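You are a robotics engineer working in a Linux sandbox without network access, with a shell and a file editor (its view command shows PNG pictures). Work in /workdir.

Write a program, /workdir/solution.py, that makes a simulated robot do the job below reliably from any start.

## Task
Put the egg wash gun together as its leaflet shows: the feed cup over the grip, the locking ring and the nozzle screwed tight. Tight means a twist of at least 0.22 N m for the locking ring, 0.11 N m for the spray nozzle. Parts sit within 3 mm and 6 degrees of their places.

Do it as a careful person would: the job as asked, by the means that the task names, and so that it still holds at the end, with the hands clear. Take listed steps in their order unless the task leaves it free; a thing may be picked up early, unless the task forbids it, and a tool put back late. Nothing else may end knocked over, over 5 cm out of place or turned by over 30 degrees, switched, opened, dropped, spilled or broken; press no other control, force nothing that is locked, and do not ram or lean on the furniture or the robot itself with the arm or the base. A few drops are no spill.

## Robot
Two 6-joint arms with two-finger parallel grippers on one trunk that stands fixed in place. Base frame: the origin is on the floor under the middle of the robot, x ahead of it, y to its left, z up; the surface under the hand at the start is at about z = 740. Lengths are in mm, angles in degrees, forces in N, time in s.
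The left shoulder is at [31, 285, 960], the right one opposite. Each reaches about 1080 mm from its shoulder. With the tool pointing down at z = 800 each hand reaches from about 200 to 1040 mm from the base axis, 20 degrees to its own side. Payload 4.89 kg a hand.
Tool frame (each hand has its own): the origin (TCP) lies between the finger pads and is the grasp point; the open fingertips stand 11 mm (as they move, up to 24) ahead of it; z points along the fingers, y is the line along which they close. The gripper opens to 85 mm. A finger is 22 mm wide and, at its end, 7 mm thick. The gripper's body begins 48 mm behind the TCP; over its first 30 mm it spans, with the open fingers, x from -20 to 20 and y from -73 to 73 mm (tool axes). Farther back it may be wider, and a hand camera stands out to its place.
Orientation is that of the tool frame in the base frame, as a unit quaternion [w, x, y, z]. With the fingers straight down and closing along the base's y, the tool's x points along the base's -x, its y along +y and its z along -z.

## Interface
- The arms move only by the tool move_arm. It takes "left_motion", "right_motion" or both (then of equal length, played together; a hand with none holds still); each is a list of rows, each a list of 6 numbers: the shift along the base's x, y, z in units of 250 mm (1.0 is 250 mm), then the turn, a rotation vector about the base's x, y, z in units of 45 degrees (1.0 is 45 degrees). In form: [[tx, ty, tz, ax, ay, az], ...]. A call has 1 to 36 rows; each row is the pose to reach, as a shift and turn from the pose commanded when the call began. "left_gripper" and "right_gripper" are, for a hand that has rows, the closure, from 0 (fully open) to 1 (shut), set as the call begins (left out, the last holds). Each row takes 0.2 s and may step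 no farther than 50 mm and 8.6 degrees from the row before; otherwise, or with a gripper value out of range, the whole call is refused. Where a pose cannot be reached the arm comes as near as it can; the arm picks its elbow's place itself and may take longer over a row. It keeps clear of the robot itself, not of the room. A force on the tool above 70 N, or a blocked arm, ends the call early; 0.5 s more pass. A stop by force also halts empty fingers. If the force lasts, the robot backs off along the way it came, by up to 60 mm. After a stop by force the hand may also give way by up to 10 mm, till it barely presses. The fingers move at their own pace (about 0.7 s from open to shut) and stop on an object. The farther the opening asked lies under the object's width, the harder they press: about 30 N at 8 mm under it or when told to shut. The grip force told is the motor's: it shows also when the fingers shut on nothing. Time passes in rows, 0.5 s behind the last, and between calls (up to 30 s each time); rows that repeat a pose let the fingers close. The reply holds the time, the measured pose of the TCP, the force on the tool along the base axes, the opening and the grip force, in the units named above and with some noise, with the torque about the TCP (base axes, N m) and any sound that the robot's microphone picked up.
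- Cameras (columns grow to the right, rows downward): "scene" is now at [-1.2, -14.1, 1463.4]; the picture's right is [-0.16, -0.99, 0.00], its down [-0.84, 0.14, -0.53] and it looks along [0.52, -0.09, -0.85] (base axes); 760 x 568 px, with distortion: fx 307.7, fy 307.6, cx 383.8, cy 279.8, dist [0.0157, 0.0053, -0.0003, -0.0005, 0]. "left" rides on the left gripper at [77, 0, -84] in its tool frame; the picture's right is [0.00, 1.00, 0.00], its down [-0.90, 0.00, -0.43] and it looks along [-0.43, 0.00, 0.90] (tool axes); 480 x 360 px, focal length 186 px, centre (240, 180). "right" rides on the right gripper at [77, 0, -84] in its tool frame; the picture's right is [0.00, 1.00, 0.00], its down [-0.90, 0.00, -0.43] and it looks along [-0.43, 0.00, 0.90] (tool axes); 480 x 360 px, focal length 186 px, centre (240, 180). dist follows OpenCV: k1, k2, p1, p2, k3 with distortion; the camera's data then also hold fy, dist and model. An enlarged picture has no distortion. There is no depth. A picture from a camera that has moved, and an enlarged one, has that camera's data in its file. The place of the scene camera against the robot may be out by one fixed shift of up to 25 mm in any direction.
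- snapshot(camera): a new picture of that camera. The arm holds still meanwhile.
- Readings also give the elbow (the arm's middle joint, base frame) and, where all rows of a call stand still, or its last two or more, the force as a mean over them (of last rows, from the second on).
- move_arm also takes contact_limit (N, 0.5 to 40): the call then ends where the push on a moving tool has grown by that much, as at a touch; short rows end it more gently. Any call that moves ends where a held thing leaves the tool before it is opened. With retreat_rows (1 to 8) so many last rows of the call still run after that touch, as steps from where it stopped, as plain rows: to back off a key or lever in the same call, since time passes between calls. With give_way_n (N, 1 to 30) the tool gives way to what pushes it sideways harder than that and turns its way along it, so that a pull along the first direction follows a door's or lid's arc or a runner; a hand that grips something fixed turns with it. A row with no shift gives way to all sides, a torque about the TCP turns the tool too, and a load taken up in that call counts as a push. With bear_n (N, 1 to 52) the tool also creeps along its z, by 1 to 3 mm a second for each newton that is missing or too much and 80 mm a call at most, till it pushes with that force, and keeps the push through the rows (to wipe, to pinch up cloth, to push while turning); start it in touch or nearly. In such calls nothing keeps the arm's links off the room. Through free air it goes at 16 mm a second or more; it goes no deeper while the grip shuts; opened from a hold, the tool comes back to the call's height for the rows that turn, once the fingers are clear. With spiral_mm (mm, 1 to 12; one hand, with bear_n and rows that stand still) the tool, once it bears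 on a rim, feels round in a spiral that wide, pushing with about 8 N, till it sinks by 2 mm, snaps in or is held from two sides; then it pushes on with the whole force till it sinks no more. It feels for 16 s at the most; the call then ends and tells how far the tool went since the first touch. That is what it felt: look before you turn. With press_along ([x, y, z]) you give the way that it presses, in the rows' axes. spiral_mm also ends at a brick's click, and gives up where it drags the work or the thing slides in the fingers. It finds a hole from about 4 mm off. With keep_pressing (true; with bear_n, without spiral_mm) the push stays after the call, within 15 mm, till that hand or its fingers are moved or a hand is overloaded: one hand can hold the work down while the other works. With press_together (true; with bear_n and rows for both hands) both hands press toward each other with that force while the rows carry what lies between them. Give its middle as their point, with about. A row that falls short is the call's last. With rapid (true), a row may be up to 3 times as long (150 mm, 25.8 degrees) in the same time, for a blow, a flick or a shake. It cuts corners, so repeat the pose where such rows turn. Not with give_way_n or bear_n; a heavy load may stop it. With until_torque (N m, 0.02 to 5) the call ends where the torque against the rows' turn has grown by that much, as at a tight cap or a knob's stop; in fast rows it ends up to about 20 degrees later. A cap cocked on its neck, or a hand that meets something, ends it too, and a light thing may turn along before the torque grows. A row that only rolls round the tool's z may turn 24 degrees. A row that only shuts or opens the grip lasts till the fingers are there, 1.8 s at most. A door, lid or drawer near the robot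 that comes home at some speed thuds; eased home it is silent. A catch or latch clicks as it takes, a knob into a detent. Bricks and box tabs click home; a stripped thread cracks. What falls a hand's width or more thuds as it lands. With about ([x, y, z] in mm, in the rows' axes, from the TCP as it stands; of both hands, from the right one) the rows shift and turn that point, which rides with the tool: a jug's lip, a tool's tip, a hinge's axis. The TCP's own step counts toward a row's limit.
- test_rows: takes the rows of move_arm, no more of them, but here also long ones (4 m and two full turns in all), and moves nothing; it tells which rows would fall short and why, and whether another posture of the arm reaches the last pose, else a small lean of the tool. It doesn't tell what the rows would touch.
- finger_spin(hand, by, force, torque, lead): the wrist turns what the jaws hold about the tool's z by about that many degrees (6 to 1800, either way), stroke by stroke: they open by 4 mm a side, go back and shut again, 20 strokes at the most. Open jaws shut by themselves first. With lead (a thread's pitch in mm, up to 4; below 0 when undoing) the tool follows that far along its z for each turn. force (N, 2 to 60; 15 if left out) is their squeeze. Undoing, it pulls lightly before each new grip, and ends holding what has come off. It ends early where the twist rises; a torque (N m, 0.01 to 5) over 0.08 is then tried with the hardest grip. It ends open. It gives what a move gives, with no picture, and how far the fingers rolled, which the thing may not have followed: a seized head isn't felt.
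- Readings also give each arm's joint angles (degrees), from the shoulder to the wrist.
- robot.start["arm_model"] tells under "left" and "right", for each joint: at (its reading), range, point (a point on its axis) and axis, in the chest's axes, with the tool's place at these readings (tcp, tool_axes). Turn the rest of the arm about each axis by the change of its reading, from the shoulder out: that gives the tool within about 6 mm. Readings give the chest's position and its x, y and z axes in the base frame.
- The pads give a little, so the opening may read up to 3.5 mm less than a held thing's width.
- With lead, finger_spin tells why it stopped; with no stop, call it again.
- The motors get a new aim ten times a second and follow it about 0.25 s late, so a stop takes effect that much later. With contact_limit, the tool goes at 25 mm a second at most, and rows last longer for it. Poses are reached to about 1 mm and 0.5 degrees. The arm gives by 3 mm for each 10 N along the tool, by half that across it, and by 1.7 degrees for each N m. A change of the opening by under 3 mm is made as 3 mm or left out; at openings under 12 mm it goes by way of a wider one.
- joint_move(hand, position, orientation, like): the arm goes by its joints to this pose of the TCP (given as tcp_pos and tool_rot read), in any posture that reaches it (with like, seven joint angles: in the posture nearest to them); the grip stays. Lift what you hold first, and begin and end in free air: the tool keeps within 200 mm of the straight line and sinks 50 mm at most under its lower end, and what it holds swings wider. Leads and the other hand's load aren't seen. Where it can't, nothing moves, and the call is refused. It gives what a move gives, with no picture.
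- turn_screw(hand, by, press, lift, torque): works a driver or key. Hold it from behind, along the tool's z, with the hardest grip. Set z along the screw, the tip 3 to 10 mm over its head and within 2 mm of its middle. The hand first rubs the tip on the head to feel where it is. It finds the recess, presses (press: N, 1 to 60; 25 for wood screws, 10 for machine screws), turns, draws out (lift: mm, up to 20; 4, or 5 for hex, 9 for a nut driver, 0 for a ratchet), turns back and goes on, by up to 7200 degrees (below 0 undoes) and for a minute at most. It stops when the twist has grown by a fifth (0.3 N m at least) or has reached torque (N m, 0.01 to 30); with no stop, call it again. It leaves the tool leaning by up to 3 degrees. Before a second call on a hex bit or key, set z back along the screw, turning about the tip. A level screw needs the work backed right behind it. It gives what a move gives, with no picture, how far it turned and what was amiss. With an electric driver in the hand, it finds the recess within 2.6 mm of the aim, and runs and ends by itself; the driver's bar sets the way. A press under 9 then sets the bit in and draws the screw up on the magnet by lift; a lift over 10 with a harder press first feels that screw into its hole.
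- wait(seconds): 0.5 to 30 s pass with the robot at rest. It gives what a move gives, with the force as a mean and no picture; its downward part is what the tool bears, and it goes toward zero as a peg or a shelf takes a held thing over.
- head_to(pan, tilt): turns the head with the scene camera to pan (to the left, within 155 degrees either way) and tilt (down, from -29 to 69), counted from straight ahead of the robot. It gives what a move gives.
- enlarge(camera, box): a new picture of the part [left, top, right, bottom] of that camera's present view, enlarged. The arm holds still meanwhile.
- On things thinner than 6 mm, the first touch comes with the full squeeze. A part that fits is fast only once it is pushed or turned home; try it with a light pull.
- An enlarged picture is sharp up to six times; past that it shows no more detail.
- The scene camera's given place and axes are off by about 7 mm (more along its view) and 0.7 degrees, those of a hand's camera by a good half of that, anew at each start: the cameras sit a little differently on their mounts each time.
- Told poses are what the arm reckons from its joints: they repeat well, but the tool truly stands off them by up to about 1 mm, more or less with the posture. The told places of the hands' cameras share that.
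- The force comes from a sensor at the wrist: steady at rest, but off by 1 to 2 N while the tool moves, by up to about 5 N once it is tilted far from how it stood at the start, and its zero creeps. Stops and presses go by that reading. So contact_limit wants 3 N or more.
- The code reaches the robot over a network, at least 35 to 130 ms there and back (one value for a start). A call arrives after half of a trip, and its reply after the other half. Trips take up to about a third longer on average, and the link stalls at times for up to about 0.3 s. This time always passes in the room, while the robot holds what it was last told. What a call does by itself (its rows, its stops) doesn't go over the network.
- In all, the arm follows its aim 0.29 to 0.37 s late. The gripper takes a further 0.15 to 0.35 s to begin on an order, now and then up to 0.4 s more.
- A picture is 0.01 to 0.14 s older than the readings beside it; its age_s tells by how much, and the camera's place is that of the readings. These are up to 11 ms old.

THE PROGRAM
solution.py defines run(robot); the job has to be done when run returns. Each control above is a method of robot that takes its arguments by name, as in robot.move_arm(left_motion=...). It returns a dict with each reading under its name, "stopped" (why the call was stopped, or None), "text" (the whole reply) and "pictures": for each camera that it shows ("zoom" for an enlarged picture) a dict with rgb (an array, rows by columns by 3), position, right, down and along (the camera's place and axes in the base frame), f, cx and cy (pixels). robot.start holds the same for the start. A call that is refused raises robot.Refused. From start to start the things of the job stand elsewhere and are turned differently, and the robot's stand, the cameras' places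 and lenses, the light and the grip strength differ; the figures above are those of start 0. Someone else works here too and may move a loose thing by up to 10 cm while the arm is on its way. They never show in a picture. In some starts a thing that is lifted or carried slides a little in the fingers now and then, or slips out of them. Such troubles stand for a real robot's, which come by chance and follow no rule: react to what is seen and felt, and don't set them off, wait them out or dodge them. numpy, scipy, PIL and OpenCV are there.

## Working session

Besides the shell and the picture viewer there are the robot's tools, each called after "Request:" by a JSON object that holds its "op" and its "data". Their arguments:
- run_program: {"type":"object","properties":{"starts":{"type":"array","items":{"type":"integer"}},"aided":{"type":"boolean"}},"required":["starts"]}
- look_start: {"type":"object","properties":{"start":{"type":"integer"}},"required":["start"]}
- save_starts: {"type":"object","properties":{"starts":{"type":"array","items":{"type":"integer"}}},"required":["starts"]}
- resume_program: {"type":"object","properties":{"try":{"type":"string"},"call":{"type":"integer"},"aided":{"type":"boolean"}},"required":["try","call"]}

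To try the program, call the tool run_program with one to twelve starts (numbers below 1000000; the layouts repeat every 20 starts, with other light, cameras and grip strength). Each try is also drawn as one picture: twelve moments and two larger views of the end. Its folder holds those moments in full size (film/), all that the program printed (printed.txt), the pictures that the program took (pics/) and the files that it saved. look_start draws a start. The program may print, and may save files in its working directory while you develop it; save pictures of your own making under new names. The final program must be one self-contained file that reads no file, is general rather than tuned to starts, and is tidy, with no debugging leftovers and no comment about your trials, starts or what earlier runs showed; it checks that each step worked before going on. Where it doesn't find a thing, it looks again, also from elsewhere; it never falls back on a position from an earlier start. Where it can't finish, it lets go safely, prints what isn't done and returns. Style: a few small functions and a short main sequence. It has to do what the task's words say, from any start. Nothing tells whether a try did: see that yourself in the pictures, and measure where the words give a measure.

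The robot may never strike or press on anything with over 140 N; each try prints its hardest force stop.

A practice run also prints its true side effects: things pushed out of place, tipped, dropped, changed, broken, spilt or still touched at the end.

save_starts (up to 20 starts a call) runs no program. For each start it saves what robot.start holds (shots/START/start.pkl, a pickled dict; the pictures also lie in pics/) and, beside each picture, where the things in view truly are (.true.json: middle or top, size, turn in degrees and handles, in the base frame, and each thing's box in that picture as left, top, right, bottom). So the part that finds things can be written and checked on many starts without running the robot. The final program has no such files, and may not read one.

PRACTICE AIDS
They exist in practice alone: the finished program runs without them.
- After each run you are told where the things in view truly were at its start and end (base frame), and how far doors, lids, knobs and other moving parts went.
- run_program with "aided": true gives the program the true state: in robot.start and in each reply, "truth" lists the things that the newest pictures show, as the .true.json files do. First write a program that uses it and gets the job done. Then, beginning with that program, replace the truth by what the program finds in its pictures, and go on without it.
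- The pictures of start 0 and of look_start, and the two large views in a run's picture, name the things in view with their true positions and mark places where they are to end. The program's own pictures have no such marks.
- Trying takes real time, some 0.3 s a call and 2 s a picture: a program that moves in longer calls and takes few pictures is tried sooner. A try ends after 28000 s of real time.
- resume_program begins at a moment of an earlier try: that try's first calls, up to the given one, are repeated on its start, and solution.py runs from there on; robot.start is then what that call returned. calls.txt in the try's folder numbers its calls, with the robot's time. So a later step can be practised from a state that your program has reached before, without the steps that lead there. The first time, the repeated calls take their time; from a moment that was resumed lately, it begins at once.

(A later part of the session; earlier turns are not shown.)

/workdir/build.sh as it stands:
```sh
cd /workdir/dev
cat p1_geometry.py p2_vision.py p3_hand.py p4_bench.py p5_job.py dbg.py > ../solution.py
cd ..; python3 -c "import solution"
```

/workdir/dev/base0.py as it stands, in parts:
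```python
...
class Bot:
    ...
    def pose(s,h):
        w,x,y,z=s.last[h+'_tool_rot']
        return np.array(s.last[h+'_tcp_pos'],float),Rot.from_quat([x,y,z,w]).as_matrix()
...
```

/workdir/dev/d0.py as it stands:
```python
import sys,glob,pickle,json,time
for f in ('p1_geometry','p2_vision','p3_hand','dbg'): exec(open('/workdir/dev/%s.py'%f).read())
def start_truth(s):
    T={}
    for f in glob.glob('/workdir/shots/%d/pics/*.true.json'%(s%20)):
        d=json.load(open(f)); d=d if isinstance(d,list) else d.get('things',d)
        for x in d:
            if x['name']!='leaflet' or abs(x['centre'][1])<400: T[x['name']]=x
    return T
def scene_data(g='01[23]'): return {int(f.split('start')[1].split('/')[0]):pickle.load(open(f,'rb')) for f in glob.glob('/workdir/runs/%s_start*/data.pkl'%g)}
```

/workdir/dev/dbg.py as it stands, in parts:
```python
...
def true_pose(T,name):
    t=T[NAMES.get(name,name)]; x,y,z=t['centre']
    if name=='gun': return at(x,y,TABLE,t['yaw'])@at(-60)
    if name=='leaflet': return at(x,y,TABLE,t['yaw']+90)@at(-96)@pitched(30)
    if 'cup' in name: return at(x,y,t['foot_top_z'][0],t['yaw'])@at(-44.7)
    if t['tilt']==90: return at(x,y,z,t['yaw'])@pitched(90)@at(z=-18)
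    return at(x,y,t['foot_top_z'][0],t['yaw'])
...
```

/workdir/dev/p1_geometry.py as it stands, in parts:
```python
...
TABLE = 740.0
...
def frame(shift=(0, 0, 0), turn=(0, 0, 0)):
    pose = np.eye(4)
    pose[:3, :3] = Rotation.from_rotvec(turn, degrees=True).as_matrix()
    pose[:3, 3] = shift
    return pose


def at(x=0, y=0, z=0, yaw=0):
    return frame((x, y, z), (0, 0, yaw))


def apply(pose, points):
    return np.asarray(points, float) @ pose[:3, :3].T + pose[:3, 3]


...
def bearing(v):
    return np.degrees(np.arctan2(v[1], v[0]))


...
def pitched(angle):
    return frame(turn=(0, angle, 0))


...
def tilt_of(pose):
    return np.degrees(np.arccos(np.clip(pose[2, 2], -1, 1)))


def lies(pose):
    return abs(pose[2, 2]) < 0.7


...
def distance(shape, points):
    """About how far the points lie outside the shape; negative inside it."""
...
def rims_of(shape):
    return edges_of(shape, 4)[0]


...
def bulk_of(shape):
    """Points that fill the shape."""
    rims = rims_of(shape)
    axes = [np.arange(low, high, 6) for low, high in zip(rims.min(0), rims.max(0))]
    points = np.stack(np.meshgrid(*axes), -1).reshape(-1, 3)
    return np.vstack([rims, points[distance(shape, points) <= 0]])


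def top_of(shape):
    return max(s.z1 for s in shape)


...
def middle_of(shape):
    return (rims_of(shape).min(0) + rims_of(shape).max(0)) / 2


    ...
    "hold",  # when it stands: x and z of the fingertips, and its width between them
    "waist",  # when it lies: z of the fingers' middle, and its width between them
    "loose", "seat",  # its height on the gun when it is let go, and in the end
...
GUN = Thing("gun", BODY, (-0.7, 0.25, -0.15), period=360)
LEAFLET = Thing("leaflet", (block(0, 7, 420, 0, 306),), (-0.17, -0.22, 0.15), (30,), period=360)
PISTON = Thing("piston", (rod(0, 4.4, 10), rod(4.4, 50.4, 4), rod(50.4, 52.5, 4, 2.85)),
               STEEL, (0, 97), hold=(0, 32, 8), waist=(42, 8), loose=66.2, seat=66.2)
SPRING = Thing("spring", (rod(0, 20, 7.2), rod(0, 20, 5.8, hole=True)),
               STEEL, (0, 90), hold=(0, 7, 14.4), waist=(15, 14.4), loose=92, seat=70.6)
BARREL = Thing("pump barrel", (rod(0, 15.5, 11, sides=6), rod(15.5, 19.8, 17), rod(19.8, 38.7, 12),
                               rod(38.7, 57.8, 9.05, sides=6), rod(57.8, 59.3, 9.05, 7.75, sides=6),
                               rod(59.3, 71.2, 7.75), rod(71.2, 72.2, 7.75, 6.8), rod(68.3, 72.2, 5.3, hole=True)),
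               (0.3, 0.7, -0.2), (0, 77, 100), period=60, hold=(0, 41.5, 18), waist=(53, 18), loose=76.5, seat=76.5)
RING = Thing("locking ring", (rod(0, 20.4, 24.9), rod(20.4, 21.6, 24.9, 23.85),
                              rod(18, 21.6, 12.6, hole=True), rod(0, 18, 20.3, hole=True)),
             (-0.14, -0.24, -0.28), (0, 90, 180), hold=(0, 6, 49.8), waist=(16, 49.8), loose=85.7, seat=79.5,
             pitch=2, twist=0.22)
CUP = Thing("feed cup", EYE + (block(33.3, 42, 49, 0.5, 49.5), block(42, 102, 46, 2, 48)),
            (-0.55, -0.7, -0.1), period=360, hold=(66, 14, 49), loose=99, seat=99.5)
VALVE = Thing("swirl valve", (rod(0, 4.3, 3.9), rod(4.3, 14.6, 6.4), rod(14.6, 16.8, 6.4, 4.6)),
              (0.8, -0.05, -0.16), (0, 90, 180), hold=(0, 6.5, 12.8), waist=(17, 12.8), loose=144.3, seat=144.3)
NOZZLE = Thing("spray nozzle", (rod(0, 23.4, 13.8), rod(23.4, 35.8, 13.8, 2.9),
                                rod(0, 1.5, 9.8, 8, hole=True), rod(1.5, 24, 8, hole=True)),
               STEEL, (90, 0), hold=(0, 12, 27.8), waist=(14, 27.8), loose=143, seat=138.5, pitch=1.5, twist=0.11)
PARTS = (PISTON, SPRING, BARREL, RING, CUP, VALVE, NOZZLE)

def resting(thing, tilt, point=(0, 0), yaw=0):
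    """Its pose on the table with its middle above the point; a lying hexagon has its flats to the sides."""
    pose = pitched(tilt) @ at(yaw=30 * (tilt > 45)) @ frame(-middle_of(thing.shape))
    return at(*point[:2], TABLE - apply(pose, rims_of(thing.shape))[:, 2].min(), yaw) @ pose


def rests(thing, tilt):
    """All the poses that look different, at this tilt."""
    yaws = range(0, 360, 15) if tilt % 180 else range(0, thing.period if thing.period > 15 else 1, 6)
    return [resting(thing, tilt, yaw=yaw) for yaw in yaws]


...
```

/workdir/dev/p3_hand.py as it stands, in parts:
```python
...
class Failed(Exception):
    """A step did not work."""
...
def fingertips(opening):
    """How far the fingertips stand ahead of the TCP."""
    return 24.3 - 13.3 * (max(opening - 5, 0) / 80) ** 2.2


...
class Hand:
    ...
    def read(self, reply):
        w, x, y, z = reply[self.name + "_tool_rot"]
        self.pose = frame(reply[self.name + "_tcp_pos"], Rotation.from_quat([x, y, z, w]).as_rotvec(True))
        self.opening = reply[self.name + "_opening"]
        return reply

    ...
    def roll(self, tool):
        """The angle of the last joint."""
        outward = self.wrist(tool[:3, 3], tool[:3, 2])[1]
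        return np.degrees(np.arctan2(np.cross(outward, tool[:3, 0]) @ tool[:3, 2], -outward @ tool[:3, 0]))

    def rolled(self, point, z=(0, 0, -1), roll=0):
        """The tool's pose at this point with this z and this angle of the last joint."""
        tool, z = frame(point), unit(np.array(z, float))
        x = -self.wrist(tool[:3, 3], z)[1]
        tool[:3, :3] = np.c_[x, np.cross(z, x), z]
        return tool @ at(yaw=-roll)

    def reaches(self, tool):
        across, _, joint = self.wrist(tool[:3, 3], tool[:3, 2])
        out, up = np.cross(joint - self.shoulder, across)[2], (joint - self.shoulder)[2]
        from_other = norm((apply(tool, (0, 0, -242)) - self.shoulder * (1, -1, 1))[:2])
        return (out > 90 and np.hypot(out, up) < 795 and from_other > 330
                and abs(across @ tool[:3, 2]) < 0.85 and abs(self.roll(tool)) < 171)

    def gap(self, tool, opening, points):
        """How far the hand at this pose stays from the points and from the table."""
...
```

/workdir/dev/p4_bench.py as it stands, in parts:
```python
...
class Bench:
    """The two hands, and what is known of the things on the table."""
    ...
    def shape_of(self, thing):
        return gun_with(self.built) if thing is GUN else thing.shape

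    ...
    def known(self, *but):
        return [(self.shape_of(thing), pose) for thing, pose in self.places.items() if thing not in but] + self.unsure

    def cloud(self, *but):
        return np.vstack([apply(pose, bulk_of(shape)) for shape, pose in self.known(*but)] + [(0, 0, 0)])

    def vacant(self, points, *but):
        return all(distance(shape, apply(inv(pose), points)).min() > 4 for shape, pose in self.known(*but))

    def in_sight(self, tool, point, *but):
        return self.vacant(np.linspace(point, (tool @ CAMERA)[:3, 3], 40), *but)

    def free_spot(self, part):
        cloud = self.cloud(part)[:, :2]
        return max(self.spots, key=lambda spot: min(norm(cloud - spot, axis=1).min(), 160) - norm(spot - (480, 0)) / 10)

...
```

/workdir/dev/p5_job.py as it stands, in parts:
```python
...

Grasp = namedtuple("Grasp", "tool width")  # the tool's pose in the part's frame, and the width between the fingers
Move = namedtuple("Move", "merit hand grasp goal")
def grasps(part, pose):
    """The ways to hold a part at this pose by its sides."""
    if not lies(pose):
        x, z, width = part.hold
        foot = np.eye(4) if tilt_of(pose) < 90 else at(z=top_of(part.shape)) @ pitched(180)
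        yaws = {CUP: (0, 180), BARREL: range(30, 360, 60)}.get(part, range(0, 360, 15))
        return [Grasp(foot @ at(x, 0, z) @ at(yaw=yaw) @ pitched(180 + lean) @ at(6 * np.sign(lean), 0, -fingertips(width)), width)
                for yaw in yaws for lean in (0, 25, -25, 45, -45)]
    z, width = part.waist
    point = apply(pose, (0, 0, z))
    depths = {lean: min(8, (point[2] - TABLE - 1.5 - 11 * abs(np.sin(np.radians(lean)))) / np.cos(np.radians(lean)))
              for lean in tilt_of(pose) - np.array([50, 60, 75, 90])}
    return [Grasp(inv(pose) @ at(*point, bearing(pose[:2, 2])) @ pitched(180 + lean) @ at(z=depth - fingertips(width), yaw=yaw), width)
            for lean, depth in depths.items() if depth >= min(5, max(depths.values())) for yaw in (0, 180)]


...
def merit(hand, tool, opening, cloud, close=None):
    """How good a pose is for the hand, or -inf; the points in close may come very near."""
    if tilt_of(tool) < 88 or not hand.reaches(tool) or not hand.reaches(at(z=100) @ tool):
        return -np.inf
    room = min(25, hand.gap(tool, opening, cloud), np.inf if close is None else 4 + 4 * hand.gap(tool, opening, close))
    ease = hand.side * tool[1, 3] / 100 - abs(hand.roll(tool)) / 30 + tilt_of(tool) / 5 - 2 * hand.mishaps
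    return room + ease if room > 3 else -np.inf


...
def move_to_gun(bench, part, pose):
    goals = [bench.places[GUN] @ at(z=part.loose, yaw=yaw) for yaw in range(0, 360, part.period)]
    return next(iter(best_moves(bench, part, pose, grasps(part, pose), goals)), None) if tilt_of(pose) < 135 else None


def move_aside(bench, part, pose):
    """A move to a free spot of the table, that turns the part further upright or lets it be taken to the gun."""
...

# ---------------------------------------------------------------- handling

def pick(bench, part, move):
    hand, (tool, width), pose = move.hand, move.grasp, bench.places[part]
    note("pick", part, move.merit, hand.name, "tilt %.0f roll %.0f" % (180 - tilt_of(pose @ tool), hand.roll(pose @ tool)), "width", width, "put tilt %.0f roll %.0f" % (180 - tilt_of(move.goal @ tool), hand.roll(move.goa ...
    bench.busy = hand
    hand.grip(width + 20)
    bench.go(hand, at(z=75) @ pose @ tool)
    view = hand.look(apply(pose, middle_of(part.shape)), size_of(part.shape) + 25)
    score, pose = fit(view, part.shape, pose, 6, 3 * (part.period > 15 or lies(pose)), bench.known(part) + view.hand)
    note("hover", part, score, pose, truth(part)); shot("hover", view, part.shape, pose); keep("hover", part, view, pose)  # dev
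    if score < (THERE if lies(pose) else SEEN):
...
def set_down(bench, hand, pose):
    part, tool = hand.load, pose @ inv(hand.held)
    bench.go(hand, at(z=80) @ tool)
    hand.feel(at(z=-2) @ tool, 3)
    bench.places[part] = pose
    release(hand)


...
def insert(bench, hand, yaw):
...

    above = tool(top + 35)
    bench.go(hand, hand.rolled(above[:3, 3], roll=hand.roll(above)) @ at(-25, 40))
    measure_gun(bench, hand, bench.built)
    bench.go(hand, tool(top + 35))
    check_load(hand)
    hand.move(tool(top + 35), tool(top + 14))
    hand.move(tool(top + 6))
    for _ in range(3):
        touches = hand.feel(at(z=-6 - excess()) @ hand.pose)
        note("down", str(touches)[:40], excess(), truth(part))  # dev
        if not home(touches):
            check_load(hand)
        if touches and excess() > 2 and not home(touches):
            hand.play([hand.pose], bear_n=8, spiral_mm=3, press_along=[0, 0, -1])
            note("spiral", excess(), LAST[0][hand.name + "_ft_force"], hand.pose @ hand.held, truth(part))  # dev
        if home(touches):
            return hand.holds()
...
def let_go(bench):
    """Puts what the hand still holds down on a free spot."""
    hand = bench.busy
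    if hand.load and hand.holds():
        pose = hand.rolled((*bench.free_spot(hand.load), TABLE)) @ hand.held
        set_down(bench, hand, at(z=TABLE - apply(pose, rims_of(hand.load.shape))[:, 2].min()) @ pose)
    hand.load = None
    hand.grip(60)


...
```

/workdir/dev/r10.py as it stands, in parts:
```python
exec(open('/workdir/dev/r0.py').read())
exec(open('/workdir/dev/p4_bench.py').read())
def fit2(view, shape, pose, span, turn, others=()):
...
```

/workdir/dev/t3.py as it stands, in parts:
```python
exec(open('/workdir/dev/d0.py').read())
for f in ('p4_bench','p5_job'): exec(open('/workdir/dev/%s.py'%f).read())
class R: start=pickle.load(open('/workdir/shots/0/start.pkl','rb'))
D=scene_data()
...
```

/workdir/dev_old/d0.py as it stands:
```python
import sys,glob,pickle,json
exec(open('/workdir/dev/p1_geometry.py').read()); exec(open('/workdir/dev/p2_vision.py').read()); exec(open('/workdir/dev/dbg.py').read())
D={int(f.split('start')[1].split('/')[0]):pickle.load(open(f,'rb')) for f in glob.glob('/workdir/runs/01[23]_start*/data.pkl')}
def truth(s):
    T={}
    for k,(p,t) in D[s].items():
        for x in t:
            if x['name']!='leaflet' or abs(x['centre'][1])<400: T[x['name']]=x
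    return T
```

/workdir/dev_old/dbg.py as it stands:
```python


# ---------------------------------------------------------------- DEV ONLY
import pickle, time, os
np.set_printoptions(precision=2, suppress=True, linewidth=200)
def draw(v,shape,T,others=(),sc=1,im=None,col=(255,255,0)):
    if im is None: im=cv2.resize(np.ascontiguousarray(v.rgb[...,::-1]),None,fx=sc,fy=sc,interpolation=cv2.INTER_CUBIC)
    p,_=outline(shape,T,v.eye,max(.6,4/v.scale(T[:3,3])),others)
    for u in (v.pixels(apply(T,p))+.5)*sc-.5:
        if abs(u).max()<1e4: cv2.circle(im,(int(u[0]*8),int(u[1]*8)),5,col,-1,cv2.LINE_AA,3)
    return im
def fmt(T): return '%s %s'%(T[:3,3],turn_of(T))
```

```bash
cd /workdir/dev; sed -i 's/{CUP: (0, 180), BARREL/{CUP: [0], BARREL/; s|tilt_of(tool) / 5 - 2|tilt_of(tool) / 2 - 2|' p5_job.py; cat > t2.py <<'E'
exec(open('/workdir/dev/d0.py').read())
for f in ('p4_bench','p5_job'): exec(open('/workdir/dev/%s.py'%f).read())
class R: start=pickle.load(open('/workdir/shots/0/start.pkl','rb'))
D=scene_data()
def bench_of(s):
    T=start_truth(s); T.update({t['name']:t for k in D[s] for t in D[s][k][1] if t['name']=='leaflet' and abs(t['centre'][1])<400})
    b=Bench(R); b.places={t:true_pose(T,t.name) for t in (GUN,LEAFLET)+PARTS if t is not LEAFLET or 'leaflet' in T}
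    middles = [apply(pose, middle_of(shape))[:2] for shape, pose in b.known(LEAFLET)]
    b.spots = [share * a + (1 - share) * c for a, c in permutations(middles, 2) for share in (0.5, 0.8)]
    return b
def plan(b,p):
    o=''
    for k in range(3):
        P=b.places[p]; m=move_to_gun(b,p,P)
        if m: return o+'%s%.0f/%.0f'%(m.hand.name[0],180-tilt_of(P@m.grasp.tool),180-tilt_of(m.goal@m.grasp.tool))
        try: m=move_aside(b,p,P)
        except Failed: return o+'NONE'
        o+='aside(w%.0f t%.0f/%.0f) '%(m.grasp.width,180-tilt_of(P@m.grasp.tool),180-tilt_of(m.goal@m.grasp.tool)); b.places[p]=m.goal
    return o+'NONE'
if sys.argv[1]=='nominal':
  for s in range(20):
    b=bench_of(s); out=[]; t0=time.time()
    for p in PARTS:
        out.append(plan(b,p)); del b.places[p]; b.built[p]=p.seat
    print(s,' '.join(out),'%.0fs'%(time.time()-t0),flush=True)
else:
  rng=np.random.default_rng(int(sys.argv[1]))
  for p in PARTS:
   for tilt in p.tilts:
    out=[]; t0=time.time()
    for n in range(int(sys.argv[2])):
        b=bench_of(rng.integers(20))
        for q in PARTS[:PARTS.index(p)]: del b.places[q]; b.built[q]=q.seat
        del b.places[p]
        while True:
            P=resting(p,tilt,b.places[GUN][:2,3]+rng.uniform(-130,130,2),rng.uniform(0,360))
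            pts=apply(P,bulk_of(p.shape))
            if b.vacant(pts): break
        d=min(distance(sh,apply(inv(Q),pts)).min() for sh,Q in b.known())
        b.places[p]=P; r=plan(b,p); out.append('%.0f:%s'%(d,'NONE' if 'NONE' in r else 'a'*r.count('aside')+'ok'))
    print(p.name,tilt,' '.join(sorted(out,key=lambda o:int(o.split(':')[0]))),'%.0fs'%(time.time()-t0),flush=True)
E
(python3 t2.py nominal > t2a.txt 2>&1 &); timeout 560 python3 t2.py 0 8; cat t2a.txt
```

```text
piston 0 5:ok 11:ok 18:ok 23:ok 32:ok 52:ok 56:ok 85:ok 8s
piston 97 6:aok 11:NONE 16:NONE 17:NONE 26:ok 36:NONE 39:NONE 58:aok 9s
spring 0 10:NONE 18:ok 21:ok 22:ok 37:ok 49:ok 52:ok 77:ok 10s
spring 90 5:NONE 6:aok 17:NONE 22:aok 26:NONE 40:NONE 45:NONE 68:aok 9s
pump barrel 0 6:ok 10:ok 35:ok 36:ok 36:ok 46:ok 52:ok 56:ok 5s
pump barrel 77 11:NONE 24:ok 30:ok 35:ok 45:ok 48:ok 55:ok 62:ok 1s
pump barrel 100 8:NONE 18:NONE 21:aok 25:ok 26:aok 27:ok 33:aok 69:ok 4s
locking ring 0 6:ok 12:ok 14:ok 21:ok 27:ok 31:ok 38:ok 41:ok 8s
locking ring 90 4:NONE 19:NONE 20:NONE 23:ok 30:ok 38:NONE 50:ok 75:ok 4s
locking ring 180 4:NONE 11:aok 11:NONE 21:aok 37:NONE 39:NONE 69:aok 76:NONE 16s
feed cup 0 7:ok 12:ok 16:ok 18:ok 22:ok 27:NONE 28:ok 40:ok 1s
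swirl valve 0 6:ok 14:ok 16:ok 20:NONE 38:ok 49:ok 57:ok 61:ok 8s
swirl valve 90 6:NONE 14:NONE 16:NONE 30:aok 45:ok 47:NONE 79:ok 90:NONE 7s
swirl valve 180 15:NONE 29:NONE 30:NONE 31:NONE 42:NONE 50:NONE 51:NONE 67:NONE 16s
spray nozzle 90 9:aok 22:ok 25:NONE 36:ok 38:ok 39:ok 48:ok 74:ok 4s
spray nozzle 0 6:ok 15:ok 31:ok 58:ok 67:ok 70:ok 115:ok 120:ok 8s
0 l0/0 r0/0 r0/0 r0/0 r0/0 l0/0 l15/75 6s
1 l0/0 l0/0 l0/0 l0/0 r0/0 l0/0 l40/50 7s
2 r0/0 r0/0 l0/0 r0/0 r0/0 r0/0 l30/60 6s
3 r0/0 r0/0 r0/0 r0/0 r0/0 r0/0 r40/50 6s
4 l0/0 r0/0 l0/0 l0/0 r0/0 l0/0 l30/60 6s
5 l0/0 r0/0 l0/0 l0/0 r0/0 l0/0 l15/75 5s
6 r0/0 r0/0 l0/0 l0/0 r0/0 l0/0 r15/75 6s
7 l0/0 l0/0 r0/0 l0/0 r0/0 r0/0 r40/50 6s
8 l0/0 r0/0 l0/0 l0/0 r0/0 r0/0 aside(w36 t0/30) r30/60 7s
9 l0/0 l0/0 l0/0 r0/0 r0/0 l0/0 aside(w36 t0/30) l0/90 6s
10 l0/0 l0/0 l0/0 l0/0 r0/0 l0/0 aside(w36 t0/30) l40/50 7s
11 l0/0 l0/0 l0/0 l0/0 r0/0 l0/0 aside(w36 t20/10) l0/90 6s
12 r0/0 l0/0 r0/0 l0/0 r0/0 r0/0 l15/75 5s
13 r0/0 l0/0 l0/0 l0/0 r0/0 l0/0 r30/60 5s
14 l0/0 l0/0 l0/0 l0/0 r0/0 r0/0 aside(w28 t0/30) l40/50 6s
15 l0/0 l0/0 l0/0 l0/0 r0/0 l0/0 l40/50 5s
16 l0/0 r0/0 l0/0 l0/0 r0/0 l0/0 l0/90 5s
17 l0/0 l0/0 l0/0 l0/0 l0/0 l0/0 l15/75 3s
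18 l0/0 l0/0 l0/0 l0/0 r0/0 l0/0 l40/50 5s
19 l0/0 l0/0 l0/0 l0/0 l0/0 l0/0 l0/90 5s
```

```bash
cd /workdir/dev; cat > t5.py <<'E'
src=open('/workdir/dev/t2.py').read().split("if sys.argv[1]")[0]; exec(src)
for s in range(20):
    out=[]
    for p,tilt in ((PISTON,97),(SPRING,90),(VALVE,90)):
        b=bench_of(s)
        for q in PARTS[:PARTS.index(p)]: del b.places[q]; b.built[q]=q.seat
        del b.places[p]
        P=resting(p,tilt,b.free_spot(p)); ways=grasps(p,P)
        around=b.cloud(p,GUN); gun=apply(b.places[GUN], bulk_of(b.shape_of(GUN)))
        goals=[b.places[GUN] @ at(z=p.loose, yaw=y) for y in range(0,360,15)]
        r=sum(h.reaches(g@w.tool) and h.reaches(at(z=100)@g@w.tool) for h in b.hands for g in goals for w in ways)
        a=sum(merit(h,g@w.tool,w.width+14,around)>-np.inf for h in b.hands for g in goals for w in ways)
        m=sum(merit(h,g@w.tool,w.width+14,around,gun)>-np.inf for h in b.hands for g in goals for w in ways)
        out.append('%d/%d/%d'%(r,a,m))
    print(s,b.places[GUN][:2,3].round(),len(ways),*out)
E
python3 t5.py
```

```text
0 [476.  32.] 2 17/5/5 20/6/6 18/6/2
1 [462. -61.] 2 24/5/5 25/5/5 23/7/3
2 [591.  14.] 2 12/1/1 12/1/1 12/2/1
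3 [ 630. -224.] 2 15/3/3 15/3/3 15/3/3
4 [505.   1.] 2 18/2/1 18/1/0 18/4/2
5 [649.  26.] 2 11/1/0 10/0/0 10/0/0
6 [452. -42.] 2 21/3/2 23/3/2 20/5/2
7 [576. -64.] 2 14/2/2 14/2/2 13/1/0
8 [545. -70.] 2 14/1/1 14/1/1 13/1/0
9 [556.  79.] 2 15/3/2 15/3/2 15/3/2
10 [485.  45.] 2 20/3/0 20/4/1 19/3/1
11 [548. 148.] 2 17/4/4 19/4/4 18/5/5
12 [574. -78.] 2 14/1/1 13/1/1 12/0/0
13 [583. -22.] 2 13/1/1 13/1/1 13/2/2
14 [454.  -3.] 2 22/5/5 22/3/3 22/6/5
15 [676.  53.] 2 12/0/0 12/0/0 12/0/0
16 [431.  93.] 2 23/6/6 23/6/6 23/8/8
17 [628. 154.] 2 14/3/2 14/3/2 14/3/2
18 [667. -13.] 2 10/0/0 10/0/0 10/0/0
19 [601. 158.] 2 14/3/2 14/3/2 14/3/2
```

```bash
cd /workdir/dev; python3 - <<'E'
s=open('p1_geometry.py').read()
s=s.replace('''    "waist",  # when it lies: z of the fingers' middle, and its width between them''','''    "waist",  # when it lies: the lowest and highest z for the fingers, and its width between them''')
for a,b in (("waist=(42, 8)","waist=(29, 50, 8)"),("waist=(15, 14.4)","waist=(2, 20, 14.4)"),("waist=(53, 18)","waist=(41, 58, 18)"),("waist=(16, 49.8)","waist=(2, 20, 49.8)"),("waist=(17, 12.8)","waist=(4.5, 14.6, 12.8)"),("waist=(14, 27.8)","waist=(2, 23, 27.8)")):
    assert a in s; s=s.replace(a,b)
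a=s.index('def resting('); b=s.index('def rests(')
s=s[:a]+'''def settled(thing, pose, point):
    """The pose shifted so that the thing is on the table, with its middle above the point."""
    lowest = apply(pose, rims_of(thing.shape))[:, 2].min()
    return at(*(point[:2] - apply(pose, middle_of(thing.shape))[:2]), TABLE - lowest) @ pose


def resting(thing, tilt, point=(0, 0), yaw=0):
    """One of its poses on the table; a lying hexagon has its flats to the sides."""
    return settled(thing, at(yaw=yaw) @ pitched(tilt) @ at(yaw=30 * (tilt > 45)), point)


'''+s[b:]
open('p1_geometry.py','w').write(s)

s=open('p5_job.py').read()
a=s.index('Grasp = namedtuple'); b=s.index('# ---------------------------------------------------------------- handling')
s=s[:a]+'''Grasp = namedtuple("Grasp", "tool width flaw")  # the tool's pose in the part's frame, and the width between the fingers
Move = namedtuple("Move", "merit hand grasp goal")


def pinches(place, width, leans):
    """Grasps from above with the fingertips at this place; leaning fingers hold with their lower corner."""
    return [Grasp(place @ pitched(180 + lean) @ at(6 * np.sign(lean), 0, -fingertips(width)), width, 0) for lean in leans]


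def grasps(part, pose):
    """The ways to hold a part at this pose so that it can be turned towards upright."""
    if not lies(pose):
        x, z, width = part.hold
        foot = np.eye(4) if tilt_of(pose) < 90 else at(z=top_of(part.shape)) @ pitched(180)
        yaws = {CUP: [0], BARREL: range(30, 360, 60)}.get(part, range(0, 360, 15))
        return [way for yaw in yaws for way in pinches(foot @ at(x, 0, z, yaw), width, (0, 25, -25, 45, -45))]
    (low, high, width), ways = part.waist, []
    for angle in (50, 60, 70, 80, 90):  # between the fingers and the part's axis
        lean, sine, cosine = tilt_of(pose) - angle, np.sin(np.radians(angle)), np.cos(np.radians(angle))
        room = apply(pose, (0, 0, low + 11))[2] - TABLE
        depth = min(6.5, (room - 11 * abs(np.sin(np.radians(lean)))) / np.cos(np.radians(lean)))
        z = low + 11 * sine + depth * cosine
        first = z - min(depth / max(cosine, 1e-3), 11 / sine)  # from here on the pads cover the axis
        tool = inv(pose) @ at(*apply(pose, (0, 0, z)), bearing(pose[:2, 2])) @ pitched(180 + lean) @ at(z=depth - fingertips(width))
        ways += [Grasp(tool @ at(yaw=yaw), width, 2 * (6.5 - depth)) for yaw in (0, 180) if first < high - 4]
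    return ways


def plain_grasps(part, pose):
    """The ways to hold a lying part at its middle, by its sides or by its ends."""
    middle = middle_of(part.shape)
    x, y, z = apply(pose, middle)
    widths = next(2 * s.r0 for s in part.shape if s.z0 < middle[2] < s.z1), top_of(part.shape)
    return [way for quarter in range(4) if lies(pose) and widths[quarter % 2] < 60 for way in pinches(
        inv(pose) @ at(x, y, max(TABLE + 2, z - 8), bearing(pose[:2, 2]) + 90 * quarter), widths[quarter % 2], (0, 20, -20, 35, -35))]


def merit(hand, tool, opening, cloud, close=None):
    """How good a pose is for the hand, or -inf; the points in close may come very near."""
    if tilt_of(tool) < 88 or not hand.reaches(tool) or not hand.reaches(at(z=100) @ tool):
        return -np.inf
    room = min(25, hand.gap(tool, opening, cloud), np.inf if close is None else 4 + 4 * hand.gap(tool, opening, close))
    ease = hand.side * tool[1, 3] / 100 - abs(hand.roll(tool)) / 30 + tilt_of(tool) / 2 - 2 * hand.mishaps
    return room + ease if room > 3 else -np.inf


def best_moves(bench, part, pose, ways, goals_of):
    """Some moves by these grasps to their goals, the best first."""
    others, around = bench.cloud(part), bench.cloud(part, GUN)
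    gun = apply(bench.places[GUN], bulk_of(bench.shape_of(GUN)))
    middle, moves = apply(pose, middle_of(part.shape)), []
    for hand in bench.hands:
        picks = [(merit(hand, pose @ way.tool, way.width + 20, others) - way.flaw
                  + 15 * bench.in_sight(at(z=75) @ pose @ way.tool, middle, part), way) for way in ways]
        enough = len(moves) + 100
        for first, way in sorted(picks, key=lambda pick: -pick[0]):
            if first > -np.inf and len(moves) < enough:
                puts = [(merit(hand, goal @ way.tool, way.width + 14, around, gun), goal) for goal in goals_of(way)]
                moves += [Move(first + second, hand, way, goal) for second, goal in puts if second > -np.inf]
    return sorted(moves, key=lambda move: -move.merit)


def move_to_gun(bench, part, pose):
    goals = [bench.places[GUN] @ at(z=part.loose, yaw=yaw) for yaw in range(0, 360, part.period) if tilt_of(pose) < 135]
    return next(iter(best_moves(bench, part, pose, grasps(part, pose), lambda way: goals)), None)


def move_aside(bench, part, pose):
    """A move to a free spot of the table, that turns the part further upright or lets it be taken to the gun."""
    spot = bench.free_spot(part)
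    for gain in (90, 0) if tilt_of(pose) > 135 or part is RING else (0,):
        def goals_of(way):
            poses = [frame(turn=angle * (pose @ way.tool)[:3, 1]) @ pose for angle in {gain, -gain}]
            return [settled(part, at(yaw=yaw) @ turned, spot) for turned in poses for yaw in range(0, 360, 30)
                    if abs(tilt_of(pose) - tilt_of(turned) - gain) < 10]

        for move in best_moves(bench, part, pose, grasps(part, pose) + plain_grasps(part, pose), goals_of)[:40]:
            if gain or tilt_of(pose) > 135 or move_to_gun(bench, part, move.goal):
                return move
    raise Failed(f"no hand can take the {part.name}")


'''+s[b:]
s=s.replace("hand, (tool, width), pose = move.hand, move.grasp, bench.places[part]","hand, (tool, width, _), pose = move.hand, move.grasp, bench.places[part]")
s=s.replace('''        pose = hand.rolled((*bench.free_spot(hand.load), TABLE)) @ hand.held
        set_down(bench, hand, at(z=TABLE - apply(pose, rims_of(hand.load.shape))[:, 2].min()) @ pose)
''','''        spot = bench.free_spot(hand.load)
        set_down(bench, hand, settled(hand.load, hand.rolled((*spot, TABLE)) @ hand.held, spot))
''')
s=s.replace("    for _ in range(3):\n        if part not in bench.places:","    for _ in range(4):\n        if part not in bench.places:")
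open('p5_job.py','w').write(s)
E
sed -i 's/for k in range(3)/for k in range(4)/' t2.py; (python3 t2.py nominal > t2a.txt 2>&1 &); timeout 560 python3 t2.py 0 8 | grep -v " 0 "; cut -d' ' -f1,8- t2a.txt | tr '\n' ';'
```

```text
piston 97 6:ok 11:ok 16:NONE 17:aok 26:ok 36:ok 39:ok 58:aok 4s
spring 90 5:NONE 6:NONE 17:NONE 22:aok 26:NONE 40:ok 45:aok 68:ok 4s
pump barrel 77 11:aok 24:ok 30:ok 35:ok 45:ok 48:ok 55:ok 62:ok 1s
pump barrel 100 8:NONE 18:aok 21:ok 25:ok 26:aok 27:ok 33:aok 69:ok 2s
locking ring 90 4:NONE 19:aok 20:aok 23:ok 30:ok 38:aok 50:ok 75:ok 8s
locking ring 180 4:aok 11:aok 11:aok 21:aok 37:aok 39:aok 69:aok 76:aok 20s
swirl valve 90 6:NONE 14:NONE 16:NONE 30:ok 45:ok 47:aok 79:ok 90:ok 2s
swirl valve 180 15:aaok 29:aok 30:aok 31:aaok 42:aok 50:aok 51:aok 67:aok 27s
spray nozzle 90 9:NONE 22:ok 25:aok 36:ok 38:ok 39:ok 48:ok 74:ok 4s
0 l10/80 5s;1 l40/50 6s;2 l30/60 5s;3 r40/50 5s;4 l30/60 5s;5 l20/70 5s;6 r30/60 5s;7 r30/60 5s;8 aside(w36 t0/0) r30/60 6s;9 aside(w36 t0/0) l40/50 7s;10 aside(w36 t0/0) r10/80 6s;11 aside(w36 t20/20) l0/90 6s;12 l20/70 5s;13 r30/60 5s;14 aside(w28 t0/0) l30/60 6s;15 l40/50 5s;16 l0/90 5s;17 l10/80 3s;18 l40/50 5s;19 l0/90 5s;
```

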